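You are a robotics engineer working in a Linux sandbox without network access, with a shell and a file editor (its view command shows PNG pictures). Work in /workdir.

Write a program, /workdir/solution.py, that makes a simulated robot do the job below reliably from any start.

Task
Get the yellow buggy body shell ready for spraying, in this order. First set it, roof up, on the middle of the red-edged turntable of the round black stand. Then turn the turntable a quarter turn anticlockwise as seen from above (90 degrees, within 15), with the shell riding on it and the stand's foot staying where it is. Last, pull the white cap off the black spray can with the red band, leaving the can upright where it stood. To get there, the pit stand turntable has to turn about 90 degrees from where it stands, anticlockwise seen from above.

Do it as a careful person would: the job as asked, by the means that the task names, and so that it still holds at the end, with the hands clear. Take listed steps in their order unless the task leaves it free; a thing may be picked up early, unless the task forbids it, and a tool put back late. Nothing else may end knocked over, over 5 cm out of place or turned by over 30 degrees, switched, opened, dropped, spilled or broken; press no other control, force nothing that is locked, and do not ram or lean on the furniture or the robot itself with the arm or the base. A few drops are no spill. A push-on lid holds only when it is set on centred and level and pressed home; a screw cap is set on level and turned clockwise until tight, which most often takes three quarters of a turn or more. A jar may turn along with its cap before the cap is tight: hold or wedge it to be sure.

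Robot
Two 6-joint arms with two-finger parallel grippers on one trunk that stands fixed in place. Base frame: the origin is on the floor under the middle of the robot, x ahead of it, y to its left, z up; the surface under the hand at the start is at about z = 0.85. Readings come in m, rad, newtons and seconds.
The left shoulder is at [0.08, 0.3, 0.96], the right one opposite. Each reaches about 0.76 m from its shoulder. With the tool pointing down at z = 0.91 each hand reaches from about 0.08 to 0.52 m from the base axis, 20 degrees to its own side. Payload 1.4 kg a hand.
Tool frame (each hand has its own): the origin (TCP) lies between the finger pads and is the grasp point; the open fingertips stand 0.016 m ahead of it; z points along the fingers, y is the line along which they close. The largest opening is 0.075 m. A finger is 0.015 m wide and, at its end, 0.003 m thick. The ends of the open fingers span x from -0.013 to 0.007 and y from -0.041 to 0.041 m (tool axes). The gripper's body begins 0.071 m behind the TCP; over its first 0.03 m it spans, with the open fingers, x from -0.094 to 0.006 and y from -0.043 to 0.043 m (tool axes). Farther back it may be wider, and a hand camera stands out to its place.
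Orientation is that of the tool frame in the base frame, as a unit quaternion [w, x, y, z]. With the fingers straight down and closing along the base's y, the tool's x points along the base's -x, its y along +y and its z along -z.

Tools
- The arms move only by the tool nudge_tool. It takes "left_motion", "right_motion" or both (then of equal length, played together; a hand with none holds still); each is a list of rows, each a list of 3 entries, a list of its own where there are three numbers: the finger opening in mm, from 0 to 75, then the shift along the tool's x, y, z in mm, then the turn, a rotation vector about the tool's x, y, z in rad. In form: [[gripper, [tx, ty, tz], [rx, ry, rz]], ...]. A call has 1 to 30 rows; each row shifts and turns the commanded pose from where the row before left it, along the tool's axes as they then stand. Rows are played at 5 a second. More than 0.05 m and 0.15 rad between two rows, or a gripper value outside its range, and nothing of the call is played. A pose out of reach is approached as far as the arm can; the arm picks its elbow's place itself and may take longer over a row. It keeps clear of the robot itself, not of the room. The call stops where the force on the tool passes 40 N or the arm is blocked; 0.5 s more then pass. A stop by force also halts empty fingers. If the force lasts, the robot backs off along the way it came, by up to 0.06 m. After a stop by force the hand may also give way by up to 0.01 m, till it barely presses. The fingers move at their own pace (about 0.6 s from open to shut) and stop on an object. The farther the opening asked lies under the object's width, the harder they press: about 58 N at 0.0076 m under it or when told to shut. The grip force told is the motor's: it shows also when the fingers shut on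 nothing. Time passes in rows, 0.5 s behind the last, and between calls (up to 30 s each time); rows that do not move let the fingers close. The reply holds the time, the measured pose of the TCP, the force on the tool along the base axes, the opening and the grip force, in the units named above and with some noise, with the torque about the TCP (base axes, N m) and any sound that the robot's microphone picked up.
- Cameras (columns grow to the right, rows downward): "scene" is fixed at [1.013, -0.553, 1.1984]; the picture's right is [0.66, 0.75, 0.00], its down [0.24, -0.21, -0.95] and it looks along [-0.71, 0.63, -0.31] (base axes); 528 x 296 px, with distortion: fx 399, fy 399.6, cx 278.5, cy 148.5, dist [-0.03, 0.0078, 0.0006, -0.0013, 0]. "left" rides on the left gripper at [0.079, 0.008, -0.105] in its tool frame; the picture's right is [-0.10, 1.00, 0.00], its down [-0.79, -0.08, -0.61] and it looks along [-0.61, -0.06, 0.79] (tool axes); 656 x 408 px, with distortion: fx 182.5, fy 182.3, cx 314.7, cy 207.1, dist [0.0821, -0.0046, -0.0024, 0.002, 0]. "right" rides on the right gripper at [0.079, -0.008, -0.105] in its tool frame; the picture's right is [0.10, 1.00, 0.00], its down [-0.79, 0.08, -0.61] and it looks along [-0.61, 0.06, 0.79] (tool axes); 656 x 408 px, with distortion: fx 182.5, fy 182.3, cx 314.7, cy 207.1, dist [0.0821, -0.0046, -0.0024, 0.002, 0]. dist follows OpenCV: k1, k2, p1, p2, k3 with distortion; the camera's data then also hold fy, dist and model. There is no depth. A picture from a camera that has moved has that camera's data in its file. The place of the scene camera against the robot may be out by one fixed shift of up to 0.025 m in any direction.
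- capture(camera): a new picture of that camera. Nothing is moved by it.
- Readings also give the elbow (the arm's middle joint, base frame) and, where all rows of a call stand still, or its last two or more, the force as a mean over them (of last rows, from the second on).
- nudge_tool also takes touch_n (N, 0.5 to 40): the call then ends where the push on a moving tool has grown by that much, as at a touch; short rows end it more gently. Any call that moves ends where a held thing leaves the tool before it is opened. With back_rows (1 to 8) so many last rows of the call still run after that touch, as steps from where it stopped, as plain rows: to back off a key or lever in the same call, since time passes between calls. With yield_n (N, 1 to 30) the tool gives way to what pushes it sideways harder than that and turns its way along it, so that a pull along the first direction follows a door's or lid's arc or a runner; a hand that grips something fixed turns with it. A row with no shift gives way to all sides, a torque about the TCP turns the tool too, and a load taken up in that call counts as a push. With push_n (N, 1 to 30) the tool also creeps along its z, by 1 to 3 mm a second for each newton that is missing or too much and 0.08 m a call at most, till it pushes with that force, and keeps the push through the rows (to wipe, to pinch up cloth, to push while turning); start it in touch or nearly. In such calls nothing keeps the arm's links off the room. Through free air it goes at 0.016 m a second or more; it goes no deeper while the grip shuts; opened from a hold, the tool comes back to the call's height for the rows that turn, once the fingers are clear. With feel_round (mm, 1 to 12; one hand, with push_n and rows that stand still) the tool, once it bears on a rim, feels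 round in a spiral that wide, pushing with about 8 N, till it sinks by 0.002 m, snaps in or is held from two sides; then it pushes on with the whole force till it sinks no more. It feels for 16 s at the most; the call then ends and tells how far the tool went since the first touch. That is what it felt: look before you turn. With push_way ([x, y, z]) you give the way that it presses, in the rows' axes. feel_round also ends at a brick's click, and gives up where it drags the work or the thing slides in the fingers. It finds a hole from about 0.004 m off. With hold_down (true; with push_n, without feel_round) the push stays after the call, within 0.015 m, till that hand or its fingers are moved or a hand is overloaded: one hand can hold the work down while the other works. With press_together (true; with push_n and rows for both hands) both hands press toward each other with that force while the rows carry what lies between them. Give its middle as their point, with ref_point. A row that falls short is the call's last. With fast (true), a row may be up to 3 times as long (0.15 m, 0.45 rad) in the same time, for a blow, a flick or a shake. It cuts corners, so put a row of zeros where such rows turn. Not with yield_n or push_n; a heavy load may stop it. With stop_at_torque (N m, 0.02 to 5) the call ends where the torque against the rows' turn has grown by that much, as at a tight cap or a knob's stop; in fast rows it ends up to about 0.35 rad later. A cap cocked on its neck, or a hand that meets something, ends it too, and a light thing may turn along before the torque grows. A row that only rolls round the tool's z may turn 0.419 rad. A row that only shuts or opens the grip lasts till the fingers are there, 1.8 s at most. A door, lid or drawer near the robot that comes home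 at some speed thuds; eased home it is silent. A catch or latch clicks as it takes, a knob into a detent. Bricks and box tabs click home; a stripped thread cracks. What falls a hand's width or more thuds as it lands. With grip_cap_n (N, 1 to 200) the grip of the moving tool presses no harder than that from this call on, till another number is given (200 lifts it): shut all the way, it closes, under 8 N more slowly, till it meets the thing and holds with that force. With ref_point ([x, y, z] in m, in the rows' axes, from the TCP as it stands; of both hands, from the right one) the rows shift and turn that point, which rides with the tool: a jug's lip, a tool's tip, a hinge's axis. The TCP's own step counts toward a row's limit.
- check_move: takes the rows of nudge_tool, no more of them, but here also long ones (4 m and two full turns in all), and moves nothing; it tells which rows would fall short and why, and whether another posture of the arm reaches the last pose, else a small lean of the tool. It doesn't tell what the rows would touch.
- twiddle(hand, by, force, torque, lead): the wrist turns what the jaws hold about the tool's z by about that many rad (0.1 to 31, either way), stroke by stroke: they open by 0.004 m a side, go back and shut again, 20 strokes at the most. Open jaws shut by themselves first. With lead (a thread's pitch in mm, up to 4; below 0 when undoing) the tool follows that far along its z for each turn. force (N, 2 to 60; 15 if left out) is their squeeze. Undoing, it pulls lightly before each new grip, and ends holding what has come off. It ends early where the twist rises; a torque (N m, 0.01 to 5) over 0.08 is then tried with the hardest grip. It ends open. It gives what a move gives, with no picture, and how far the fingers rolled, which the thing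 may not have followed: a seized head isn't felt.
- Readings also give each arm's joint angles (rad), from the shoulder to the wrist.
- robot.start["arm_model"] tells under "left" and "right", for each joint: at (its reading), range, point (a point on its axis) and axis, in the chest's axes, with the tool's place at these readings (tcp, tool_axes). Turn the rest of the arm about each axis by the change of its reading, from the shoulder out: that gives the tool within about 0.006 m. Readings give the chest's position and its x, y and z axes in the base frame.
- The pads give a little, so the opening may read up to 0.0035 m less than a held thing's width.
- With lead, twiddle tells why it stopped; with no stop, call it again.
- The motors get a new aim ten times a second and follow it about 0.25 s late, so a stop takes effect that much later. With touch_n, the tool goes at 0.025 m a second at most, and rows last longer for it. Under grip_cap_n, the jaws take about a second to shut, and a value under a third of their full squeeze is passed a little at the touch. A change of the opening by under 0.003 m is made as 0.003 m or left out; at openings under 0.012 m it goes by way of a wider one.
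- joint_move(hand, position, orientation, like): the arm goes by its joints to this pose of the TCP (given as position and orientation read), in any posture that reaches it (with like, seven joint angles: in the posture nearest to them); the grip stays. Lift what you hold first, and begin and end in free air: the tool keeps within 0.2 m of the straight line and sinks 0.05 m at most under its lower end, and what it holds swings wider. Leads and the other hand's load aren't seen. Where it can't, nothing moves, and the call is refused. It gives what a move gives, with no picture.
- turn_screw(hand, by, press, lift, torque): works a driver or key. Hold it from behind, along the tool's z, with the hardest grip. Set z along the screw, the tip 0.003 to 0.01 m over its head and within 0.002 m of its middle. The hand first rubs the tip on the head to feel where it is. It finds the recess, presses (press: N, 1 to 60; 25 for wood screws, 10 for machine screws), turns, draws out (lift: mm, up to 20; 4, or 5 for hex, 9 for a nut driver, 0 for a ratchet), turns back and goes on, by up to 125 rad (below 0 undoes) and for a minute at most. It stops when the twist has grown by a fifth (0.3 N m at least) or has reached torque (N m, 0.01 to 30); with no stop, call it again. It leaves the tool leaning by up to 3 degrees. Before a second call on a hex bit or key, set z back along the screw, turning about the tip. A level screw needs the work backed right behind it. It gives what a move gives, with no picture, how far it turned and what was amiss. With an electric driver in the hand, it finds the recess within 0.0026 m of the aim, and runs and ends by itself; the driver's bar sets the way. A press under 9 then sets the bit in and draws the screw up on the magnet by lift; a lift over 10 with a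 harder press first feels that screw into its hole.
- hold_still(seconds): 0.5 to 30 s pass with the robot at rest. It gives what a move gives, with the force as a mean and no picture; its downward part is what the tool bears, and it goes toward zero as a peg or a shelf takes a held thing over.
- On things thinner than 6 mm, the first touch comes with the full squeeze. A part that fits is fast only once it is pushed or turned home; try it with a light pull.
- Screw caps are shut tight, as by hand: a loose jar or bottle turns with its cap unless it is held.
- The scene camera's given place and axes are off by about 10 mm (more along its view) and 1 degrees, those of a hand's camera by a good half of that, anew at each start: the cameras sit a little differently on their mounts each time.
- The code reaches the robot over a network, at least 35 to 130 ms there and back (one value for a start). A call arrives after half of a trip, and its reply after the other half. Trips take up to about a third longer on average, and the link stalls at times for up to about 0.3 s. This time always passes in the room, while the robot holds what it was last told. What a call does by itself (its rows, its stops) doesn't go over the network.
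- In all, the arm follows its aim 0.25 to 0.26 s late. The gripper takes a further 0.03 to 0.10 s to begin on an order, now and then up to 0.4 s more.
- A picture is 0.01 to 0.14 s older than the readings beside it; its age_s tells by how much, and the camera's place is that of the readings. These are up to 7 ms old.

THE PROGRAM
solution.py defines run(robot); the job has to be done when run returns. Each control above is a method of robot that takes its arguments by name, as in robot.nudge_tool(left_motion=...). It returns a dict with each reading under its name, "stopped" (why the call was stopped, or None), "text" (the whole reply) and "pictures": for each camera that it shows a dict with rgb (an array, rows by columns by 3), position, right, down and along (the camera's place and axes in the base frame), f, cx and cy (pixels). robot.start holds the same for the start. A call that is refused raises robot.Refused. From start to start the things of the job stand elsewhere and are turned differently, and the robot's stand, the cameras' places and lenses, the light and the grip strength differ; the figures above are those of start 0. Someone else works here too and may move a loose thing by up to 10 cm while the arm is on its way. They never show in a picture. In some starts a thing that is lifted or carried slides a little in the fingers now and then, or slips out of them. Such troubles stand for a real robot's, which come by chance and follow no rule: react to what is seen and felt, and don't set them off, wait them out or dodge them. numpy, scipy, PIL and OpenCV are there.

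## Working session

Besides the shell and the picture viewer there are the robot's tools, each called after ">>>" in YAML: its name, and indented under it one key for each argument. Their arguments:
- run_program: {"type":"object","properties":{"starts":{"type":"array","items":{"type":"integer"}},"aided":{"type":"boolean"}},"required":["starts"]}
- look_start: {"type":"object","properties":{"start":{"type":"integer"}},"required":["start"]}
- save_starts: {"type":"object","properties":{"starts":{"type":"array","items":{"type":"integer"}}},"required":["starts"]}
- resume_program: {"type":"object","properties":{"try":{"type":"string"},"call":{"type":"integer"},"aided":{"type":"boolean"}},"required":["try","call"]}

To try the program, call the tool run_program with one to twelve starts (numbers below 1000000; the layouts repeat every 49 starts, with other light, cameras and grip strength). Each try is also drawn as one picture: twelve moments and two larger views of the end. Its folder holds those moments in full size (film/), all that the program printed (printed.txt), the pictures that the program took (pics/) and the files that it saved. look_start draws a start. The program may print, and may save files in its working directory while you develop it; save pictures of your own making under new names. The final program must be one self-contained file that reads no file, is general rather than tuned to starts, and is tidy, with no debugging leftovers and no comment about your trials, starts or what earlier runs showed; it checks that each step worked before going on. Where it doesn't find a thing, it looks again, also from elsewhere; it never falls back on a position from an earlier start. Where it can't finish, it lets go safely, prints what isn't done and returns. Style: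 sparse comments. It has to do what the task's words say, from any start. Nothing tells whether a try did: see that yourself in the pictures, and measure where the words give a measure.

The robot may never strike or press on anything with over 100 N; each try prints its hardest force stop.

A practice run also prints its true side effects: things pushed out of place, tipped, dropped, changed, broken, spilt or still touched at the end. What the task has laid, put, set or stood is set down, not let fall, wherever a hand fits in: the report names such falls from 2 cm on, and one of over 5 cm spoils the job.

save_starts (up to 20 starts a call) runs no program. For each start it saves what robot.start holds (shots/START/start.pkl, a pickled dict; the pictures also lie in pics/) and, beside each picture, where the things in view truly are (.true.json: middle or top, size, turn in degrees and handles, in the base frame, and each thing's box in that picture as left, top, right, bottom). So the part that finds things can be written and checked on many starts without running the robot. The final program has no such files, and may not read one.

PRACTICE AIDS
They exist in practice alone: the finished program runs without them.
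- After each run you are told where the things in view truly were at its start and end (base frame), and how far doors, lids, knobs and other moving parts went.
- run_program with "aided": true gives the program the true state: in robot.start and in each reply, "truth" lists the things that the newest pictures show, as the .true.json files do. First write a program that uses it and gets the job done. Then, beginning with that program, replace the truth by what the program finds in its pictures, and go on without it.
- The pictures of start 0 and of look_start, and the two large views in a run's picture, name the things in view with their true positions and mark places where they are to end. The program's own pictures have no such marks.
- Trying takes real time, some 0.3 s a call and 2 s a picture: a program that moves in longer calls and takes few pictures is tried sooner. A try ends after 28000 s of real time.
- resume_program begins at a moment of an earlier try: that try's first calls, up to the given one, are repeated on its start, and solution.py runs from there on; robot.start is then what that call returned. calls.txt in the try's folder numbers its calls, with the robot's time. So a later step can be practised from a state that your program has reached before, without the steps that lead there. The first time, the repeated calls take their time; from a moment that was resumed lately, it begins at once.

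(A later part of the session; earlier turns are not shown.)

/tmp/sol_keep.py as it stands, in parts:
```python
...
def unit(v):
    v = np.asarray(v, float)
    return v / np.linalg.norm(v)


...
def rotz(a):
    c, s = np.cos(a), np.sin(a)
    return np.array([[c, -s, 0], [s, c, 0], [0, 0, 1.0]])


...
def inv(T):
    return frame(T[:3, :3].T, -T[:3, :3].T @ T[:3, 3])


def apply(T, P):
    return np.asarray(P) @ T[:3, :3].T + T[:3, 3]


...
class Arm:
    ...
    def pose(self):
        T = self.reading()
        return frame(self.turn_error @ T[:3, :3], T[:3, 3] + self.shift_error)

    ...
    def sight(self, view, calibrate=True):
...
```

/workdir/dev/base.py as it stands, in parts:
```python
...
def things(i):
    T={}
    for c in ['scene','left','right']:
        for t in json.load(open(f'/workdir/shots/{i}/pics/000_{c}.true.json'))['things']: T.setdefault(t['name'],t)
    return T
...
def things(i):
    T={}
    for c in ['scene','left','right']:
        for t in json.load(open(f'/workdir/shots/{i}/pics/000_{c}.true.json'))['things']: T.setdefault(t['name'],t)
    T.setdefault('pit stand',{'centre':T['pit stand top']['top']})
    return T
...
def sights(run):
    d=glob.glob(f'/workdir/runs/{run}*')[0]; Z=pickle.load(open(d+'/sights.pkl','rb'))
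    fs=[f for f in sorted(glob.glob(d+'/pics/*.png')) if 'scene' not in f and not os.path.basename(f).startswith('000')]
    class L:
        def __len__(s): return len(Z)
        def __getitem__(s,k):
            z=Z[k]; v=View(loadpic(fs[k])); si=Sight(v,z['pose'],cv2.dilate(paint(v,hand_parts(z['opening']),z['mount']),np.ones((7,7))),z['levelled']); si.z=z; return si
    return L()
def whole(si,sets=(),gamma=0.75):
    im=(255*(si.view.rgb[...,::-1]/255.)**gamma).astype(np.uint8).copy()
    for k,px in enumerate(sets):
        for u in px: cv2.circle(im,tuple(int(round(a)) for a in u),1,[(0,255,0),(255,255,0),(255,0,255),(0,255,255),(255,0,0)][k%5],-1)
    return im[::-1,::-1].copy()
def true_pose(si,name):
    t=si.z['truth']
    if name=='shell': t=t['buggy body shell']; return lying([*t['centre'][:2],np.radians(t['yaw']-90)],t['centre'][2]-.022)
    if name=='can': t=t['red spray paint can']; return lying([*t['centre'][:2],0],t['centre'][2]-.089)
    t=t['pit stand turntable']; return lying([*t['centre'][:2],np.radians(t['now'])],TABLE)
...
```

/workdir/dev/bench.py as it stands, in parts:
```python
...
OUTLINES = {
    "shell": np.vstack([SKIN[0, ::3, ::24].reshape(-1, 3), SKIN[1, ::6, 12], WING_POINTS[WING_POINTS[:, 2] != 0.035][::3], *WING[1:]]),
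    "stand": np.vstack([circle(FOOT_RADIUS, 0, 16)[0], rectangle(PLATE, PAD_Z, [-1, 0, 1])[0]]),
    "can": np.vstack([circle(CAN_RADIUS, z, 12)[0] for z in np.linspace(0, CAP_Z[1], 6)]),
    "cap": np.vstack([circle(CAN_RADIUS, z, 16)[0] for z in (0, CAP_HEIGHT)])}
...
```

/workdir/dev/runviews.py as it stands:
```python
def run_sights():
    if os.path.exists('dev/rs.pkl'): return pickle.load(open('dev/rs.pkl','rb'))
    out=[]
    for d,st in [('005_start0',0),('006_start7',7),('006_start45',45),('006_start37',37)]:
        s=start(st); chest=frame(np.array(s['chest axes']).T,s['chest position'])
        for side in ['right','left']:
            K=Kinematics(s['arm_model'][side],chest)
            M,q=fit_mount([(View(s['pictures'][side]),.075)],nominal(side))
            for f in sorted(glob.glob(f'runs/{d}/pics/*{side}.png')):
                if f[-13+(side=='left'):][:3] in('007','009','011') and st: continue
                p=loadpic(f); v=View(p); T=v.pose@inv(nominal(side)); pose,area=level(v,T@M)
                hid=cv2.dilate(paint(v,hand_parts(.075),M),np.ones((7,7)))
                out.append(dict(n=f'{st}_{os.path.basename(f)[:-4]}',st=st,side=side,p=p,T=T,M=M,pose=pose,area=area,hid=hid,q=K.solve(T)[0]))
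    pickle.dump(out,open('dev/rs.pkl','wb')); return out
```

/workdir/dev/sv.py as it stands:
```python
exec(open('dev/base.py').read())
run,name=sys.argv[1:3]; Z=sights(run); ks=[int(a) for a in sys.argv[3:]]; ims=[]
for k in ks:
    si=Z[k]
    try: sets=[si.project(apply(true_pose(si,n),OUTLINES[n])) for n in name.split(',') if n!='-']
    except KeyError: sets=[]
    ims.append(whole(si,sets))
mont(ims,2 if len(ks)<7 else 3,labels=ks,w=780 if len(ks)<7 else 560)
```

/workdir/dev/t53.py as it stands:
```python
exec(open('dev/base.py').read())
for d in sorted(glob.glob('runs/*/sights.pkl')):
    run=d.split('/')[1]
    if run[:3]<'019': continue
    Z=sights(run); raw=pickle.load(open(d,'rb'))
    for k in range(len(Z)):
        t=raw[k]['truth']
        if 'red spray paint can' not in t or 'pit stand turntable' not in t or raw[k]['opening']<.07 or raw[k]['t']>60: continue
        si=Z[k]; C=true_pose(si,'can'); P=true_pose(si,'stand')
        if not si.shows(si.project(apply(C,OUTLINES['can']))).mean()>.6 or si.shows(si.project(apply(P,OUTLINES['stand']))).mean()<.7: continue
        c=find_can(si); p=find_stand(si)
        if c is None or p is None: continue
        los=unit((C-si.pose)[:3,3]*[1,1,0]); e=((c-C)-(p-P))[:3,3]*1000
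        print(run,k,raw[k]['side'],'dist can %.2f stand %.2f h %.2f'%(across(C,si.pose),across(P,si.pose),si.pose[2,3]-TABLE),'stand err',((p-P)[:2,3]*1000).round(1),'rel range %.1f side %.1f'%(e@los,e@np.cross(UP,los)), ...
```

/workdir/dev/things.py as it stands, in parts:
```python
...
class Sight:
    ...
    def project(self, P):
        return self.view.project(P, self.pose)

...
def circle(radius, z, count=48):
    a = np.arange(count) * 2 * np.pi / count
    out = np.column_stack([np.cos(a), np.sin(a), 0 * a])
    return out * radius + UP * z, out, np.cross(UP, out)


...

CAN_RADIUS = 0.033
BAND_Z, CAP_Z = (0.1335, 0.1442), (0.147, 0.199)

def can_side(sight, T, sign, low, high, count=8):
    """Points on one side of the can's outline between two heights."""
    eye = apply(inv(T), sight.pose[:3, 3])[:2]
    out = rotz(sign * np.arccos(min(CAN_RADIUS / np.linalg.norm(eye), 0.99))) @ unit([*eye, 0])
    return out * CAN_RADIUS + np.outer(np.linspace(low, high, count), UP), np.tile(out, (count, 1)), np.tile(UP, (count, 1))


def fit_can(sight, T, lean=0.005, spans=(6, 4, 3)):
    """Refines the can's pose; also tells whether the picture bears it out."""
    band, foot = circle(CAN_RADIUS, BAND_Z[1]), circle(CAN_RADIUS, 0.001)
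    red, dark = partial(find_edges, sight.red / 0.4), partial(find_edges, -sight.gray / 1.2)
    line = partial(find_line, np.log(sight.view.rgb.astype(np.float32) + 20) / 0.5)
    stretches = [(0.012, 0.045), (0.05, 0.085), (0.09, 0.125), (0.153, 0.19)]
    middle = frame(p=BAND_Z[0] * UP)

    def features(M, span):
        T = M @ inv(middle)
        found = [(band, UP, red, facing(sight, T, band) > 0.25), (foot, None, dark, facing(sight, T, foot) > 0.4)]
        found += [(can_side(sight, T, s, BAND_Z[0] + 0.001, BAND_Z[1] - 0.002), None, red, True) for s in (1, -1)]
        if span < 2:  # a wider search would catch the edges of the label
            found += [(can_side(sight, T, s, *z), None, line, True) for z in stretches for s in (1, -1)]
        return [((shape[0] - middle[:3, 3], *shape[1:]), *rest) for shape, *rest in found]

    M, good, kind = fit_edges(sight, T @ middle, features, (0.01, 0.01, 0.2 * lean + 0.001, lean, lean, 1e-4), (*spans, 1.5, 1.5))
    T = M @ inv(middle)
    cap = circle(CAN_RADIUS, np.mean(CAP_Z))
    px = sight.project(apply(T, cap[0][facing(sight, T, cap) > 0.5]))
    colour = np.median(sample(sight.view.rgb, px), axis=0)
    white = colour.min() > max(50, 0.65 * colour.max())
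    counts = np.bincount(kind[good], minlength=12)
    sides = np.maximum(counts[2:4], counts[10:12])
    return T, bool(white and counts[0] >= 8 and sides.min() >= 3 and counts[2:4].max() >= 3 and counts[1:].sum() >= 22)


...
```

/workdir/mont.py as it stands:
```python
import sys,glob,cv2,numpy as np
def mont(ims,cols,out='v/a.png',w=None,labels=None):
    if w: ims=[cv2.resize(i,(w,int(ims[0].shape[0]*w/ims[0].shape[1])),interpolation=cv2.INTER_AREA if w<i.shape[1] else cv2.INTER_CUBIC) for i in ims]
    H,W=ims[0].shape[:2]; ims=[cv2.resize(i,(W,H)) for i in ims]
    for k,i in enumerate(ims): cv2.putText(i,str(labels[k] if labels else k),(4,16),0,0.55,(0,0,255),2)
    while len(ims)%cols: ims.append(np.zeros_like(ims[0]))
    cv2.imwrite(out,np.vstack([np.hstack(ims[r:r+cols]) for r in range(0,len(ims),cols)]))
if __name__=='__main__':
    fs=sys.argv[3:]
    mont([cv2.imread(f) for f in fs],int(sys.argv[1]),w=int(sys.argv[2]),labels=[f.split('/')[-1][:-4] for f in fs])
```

View /workdir/v/a.png

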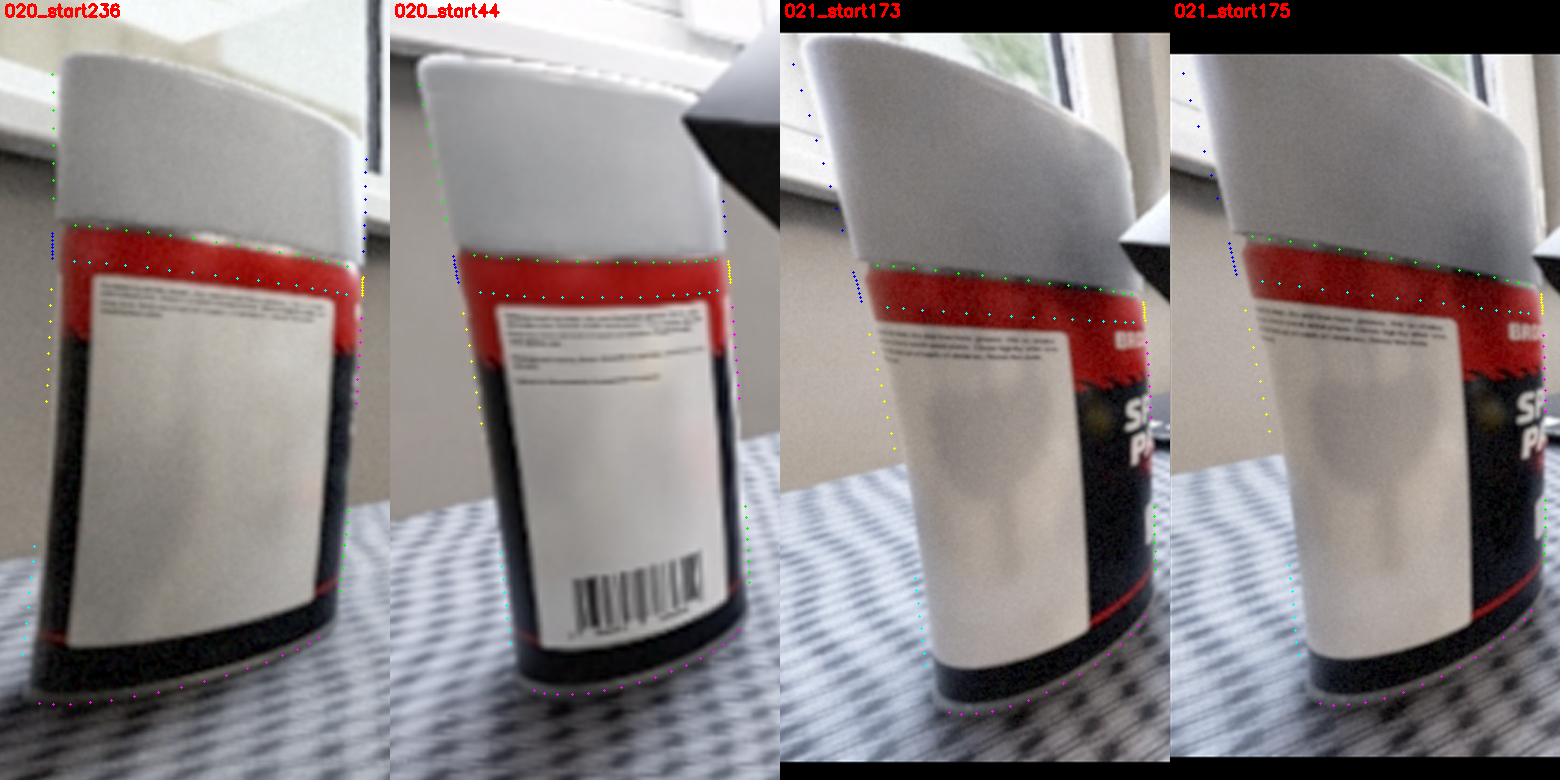

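```bash
cd /workdir; python3 - <<'E'
s=open('/workdir/dev/things.py').read()
s=s.replace("CAN_RADIUS = 0.033\n","CAN_RADIUS, BODY_RADIUS = 0.033, 0.0323\n")
s=s.replace("""    eye = apply(inv(T), sight.pose[:3, 3])[:2]
    out = rotz(sign * np.arccos(min(CAN_RADIUS / np.linalg.norm(eye), 0.99))) @ unit([*eye, 0])
    return out * CAN_RADIUS +""","""    eye, radius = apply(inv(T), sight.pose[:3, 3])[:2], CAN_RADIUS if low > CAP_Z[0] else BODY_RADIUS
    out = rotz(sign * np.arccos(min(radius / np.linalg.norm(eye), 0.99))) @ unit([*eye, 0])
    return out * radius +""")
s=s.replace("circle(CAN_RADIUS, BAND_Z[1]), circle(CAN_RADIUS, 0.001)","circle(BODY_RADIUS, BAND_Z[1]), circle(BODY_RADIUS, 0.0042)")
open('/workdir/dev/things.py','w').write(s)
E
python3 dev/t53.py; cat dev/t40.py | head -30
```

```text
020_start23 0 left dist can 0.27 stand 0.50 h 0.29 stand err [1.  8.2] rel range 6.6 side -3.3 z -0.2
020_start23 1 right dist can 0.44 stand 0.39 h 0.31 stand err [-3.8 -0.7] rel range 7.7 side -3.7 z -0.6
020_start23 2 right dist can 0.44 stand 0.38 h 0.30 stand err [-3.8 -1.3] rel range 8.2 side -3.8 z -0.9
020_start23 3 left dist can 0.27 stand 0.50 h 0.29 stand err [1.6 8.7] rel range 4.8 side -4.5 z 0.1
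020_start23 6 right dist can 0.31 stand 0.23 h 0.11 stand err [1.5 1.6] rel range 11.5 side -0.3 z 1.5
020_start4 0 left dist can 0.31 stand 0.47 h 0.30 stand err [ 1.8 -0.3] rel range -0.8 side 1.2 z 1.5
020_start4 1 right dist can 0.52 stand 0.41 h 0.30 stand err [-3.9  2.4] rel range 1.2 side -0.2 z 0.9
020_start4 4 right dist can 0.31 stand 0.18 h 0.17 stand err [ 0.4 -1.3] rel range -0.6 side -0.5 z 0.9
020_start4 5 right dist can 0.55 stand 0.35 h 0.13 stand err [-2.5 -3.4] rel range 1.7 side 1.8 z -0.3
020_start6 1 right dist can 0.42 stand 0.38 h 0.29 stand err [-1.9  1.7] rel range -0.9 side -0.6 z 1.5
020_start6 2 right dist can 0.42 stand 0.38 h 0.29 stand err [-2.   0.9] rel range -1.1 side -0.7 z 1.5
021_start17 1 right dist can 0.43 stand 0.40 h 0.29 stand err [-1.8  2.6] rel range 2.1 side -0.5 z 0.1
021_start17 3 right dist can 0.18 stand 0.17 h 0.14 stand err [0.3 2.8] rel range 0.3 side -0.3 z -0.5
021_start17 5 right dist can 0.18 stand 0.17 h 0.13 stand err [-0.4  4.2] rel range 0.4 side -0.3 z -0.9
021_start7 1 right dist can 0.63 stand 0.39 h 0.30 stand err [-3.2  1.4] rel range -0.2 side -0.3 z 0.3
021_start7 3 right dist can 0.42 stand 0.17 h 0.16 stand err [ 2.  -0.1] rel range 27.2 side 0.5 z 0.2
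021_start8 0 left dist can 0.38 stand 0.50 h 0.30 stand err [2.6 0.2] rel range 0.5 side 0.5 z 0.7
021_start8 1 right dist can 0.57 stand 0.45 h 0.29 stand err [0.4 1.2] rel range -0.5 side 0.4 z 2.1
021_start8 3 right dist can 0.31 stand 0.18 h 0.16 stand err [4.2 0.9] rel range -0.8 side -0.8 z 1.4
exec(open('dev/base.py').read()); exec(open('dev/runviews.py').read())
part=int(sys.argv[1])
if part==0:
    Z=sights('016')
    for k in range(17):
        si=Z[k]; T=true_pose(si,'shell'); t0=time.time()
        F=find_shell(si,TABLE if T[2,3]<.88 else TABLE+PAD_Z); vis=si.shows(si.project(apply(T,OUTLINES['shell']))).mean()
        print(k,si.z['side'],round(vis,2),round(np.linalg.norm((si.pose-T)[:3,3]),2),None if F is None else ((1000*(F-T)[:2,3]).round(1),np.degrees(wrap(yaw(F)-yaw(T))).round(1)),round(time.time()-t0,1))
for d in run_sights()[part::2]:
    t=things(d['st'])['buggy body shell']; si=Sight(View(d['p']),d['pose'],d['hid']); T=lying([*t['centre'][:2],np.radians(t['yaw']-90)],TABLE)
    F=find_shell(si,TABLE); vis=si.shows(si.project(apply(T,OUTLINES['shell']))).mean()
    bad=(F is None and vis>.85) or (F is not None and (across(F,T)>.015 or abs(wrap(yaw(F)-yaw(T)))>.1))
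    if bad: print(d['n'],round(d['area'],2),round(vis,2),round(np.linalg.norm((si.pose-T)[:3,3]),2),None if F is None else ((1000*(F-T)[:2,3]).round(1),np.degrees(wrap(yaw(F)-yaw(T))).round(1)))
```

```bash
cd /workdir; grep -h -A1 "hover stand\|held\|TRUE OFF" runs/02[01]*/log.txt | grep -v "look\|^--" | cut -c1-200; python3 dev/sv.py 020_start4 stand 8 9; cp v/a.png v/b.png;  python3 - <<'E'
exec(open('dev/base.py').read())
ims=[]
for run,k in [('020_start4',8),('020_start4',9),('020_start23',10),('020_start23',11),('021_start7',8),('020_start6',11)]:
    si=sights(run)[k]; ims.append(whole(si,[si.project(apply(true_pose(si,'stand'),OUTLINES['stand']))]))
mont(ims,3,w=520)
E
```

```text
  held pinched op 0.04 share 0.3 [ 2.8  0.7 -1.5] [-0.2  0.2 -0. ] | true [-1.2 -2.2  1. ] tilt 0 yaw -0.3
  held lifted op 0.0392 share 0.4 [ 6.1  1.3 -3. ] [-0.2  0.4  0.4] | true [-1.6 -1.5  0.4] tilt 0 yaw -0.6
  held hover op 0.0392 share 0.17 [ 3.6 -1.1  3.5] [-0.5  1.   0.2] | true [-6.9 -0.7  1.9] tilt 1 yaw -1.3
  hover stand [ 0.2 -0.4  0. ] [[18, 34], [0, 0]]
  spot stand [ 0.5717 -0.0989  0.85  ] 0.6 | err [1.7 1.1] 0.6 tilt 0
TRUE OFFSET [-4.9  1.1] rel 48 tilt 0
===== the turntable is not turned 73.0
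  held pinched op 0.0428 share 0.76 [-11.9   0.2  -3.1] [ 1.5 -0.7 -0.6] | true [ 1.3 -1.5  1. ] tilt 0 yaw -1.2
  held lifted op 0.0428 share 0.83 [-13.5  -0.5  -3.4] [ 0.1  0.4 -0.3] | true [ 1.4 -2.3  0.8] tilt 1 yaw -1.1
  held hover op 0.0428 share 0.67 [-13.4  -1.1  -2.4] [-0.8  0.7  0.2] | true [-1.4  2.2  2.8] tilt 3 yaw -1.2
  hover stand [-2.3  1.2 -0. ] [[14, 21], [0, 0]]
  spot stand [ 0.5681 -0.0501  0.85  ] 0.5 | err [-1.9 -0.1] 0.5 tilt 0
TRUE OFFSET [-4.5 -2.4] rel 51 tilt 0
===== the turntable is not turned 64.0
  held pinched op 0.0426 share 0.37 [-0.3  1.3 -2.5] [ 0.1 -0.6 -0.4] | true [1.9 3.3 1. ] tilt 0 yaw -0.5
  held lifted op 0.0426 share 0.37 [-0.5  1.6 -2.3] [ 0.5 -0.7 -0.6] | true [1.8 3.4 2. ] tilt 1 yaw -0.4
  held hover op 0.0426 share 0.07 [-0.1  1.6 -1.8] [-0.2 -0.2 -0.2] | true [-4.3 -3.7  1.5] tilt 3 yaw -1.3
  hover stand [-2.8  0.3 -0.1] [[6, 10], [3, 5]]
  spot stand [ 0.5673 -0.0968  0.8499] -177.9 | err [-2.7  3.2] -177.9 tilt 0
TRUE OFFSET [-9.2  0.1] rel 52 tilt 0
===== the turntable is not turned 75.0
  held pinched op 0.0433 share 0.68 [-6.4 -0.7 -3.5] [-0.4  0.4 -1.2] | true [3.9 0.9 1. ] tilt 0 yaw -1.2
  held lifted op 0.0433 share 0.68 [-7.  -1.2 -4.2] [-1.3  1.1 -0.7] | true [ 4.5 -0.1 -0.2] tilt 1 yaw -1.6
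  held hover op 0.0433 share 0.63 [-6.9 -1.8 -2.6] [-2.7  1.   0.1] | true [7.6 0.6 1.2] tilt 1 yaw -1.2
  hover stand [-1.2  2.9  0. ] [[8, 13], [0, 0]]
  spot stand [ 0.5708 -0.0472  0.85  ] 0.1 | err [0.8 2.8] 0.1 tilt 0
TRUE OFFSET [-12.2  -2.9] rel 48 tilt 0
===== the turntable is not turned 79.8
pinched right t 44.7 p [ 0.6417 -0.3103  0.9066] lead [0. 0. 0.] F [ 2.7 -1.   0.9] op 0.0138 stopped in row 4 (right hand): the held thing left the tool; the commanded pose is now the measured one
TROUBLE the fingers missed the cabin
```

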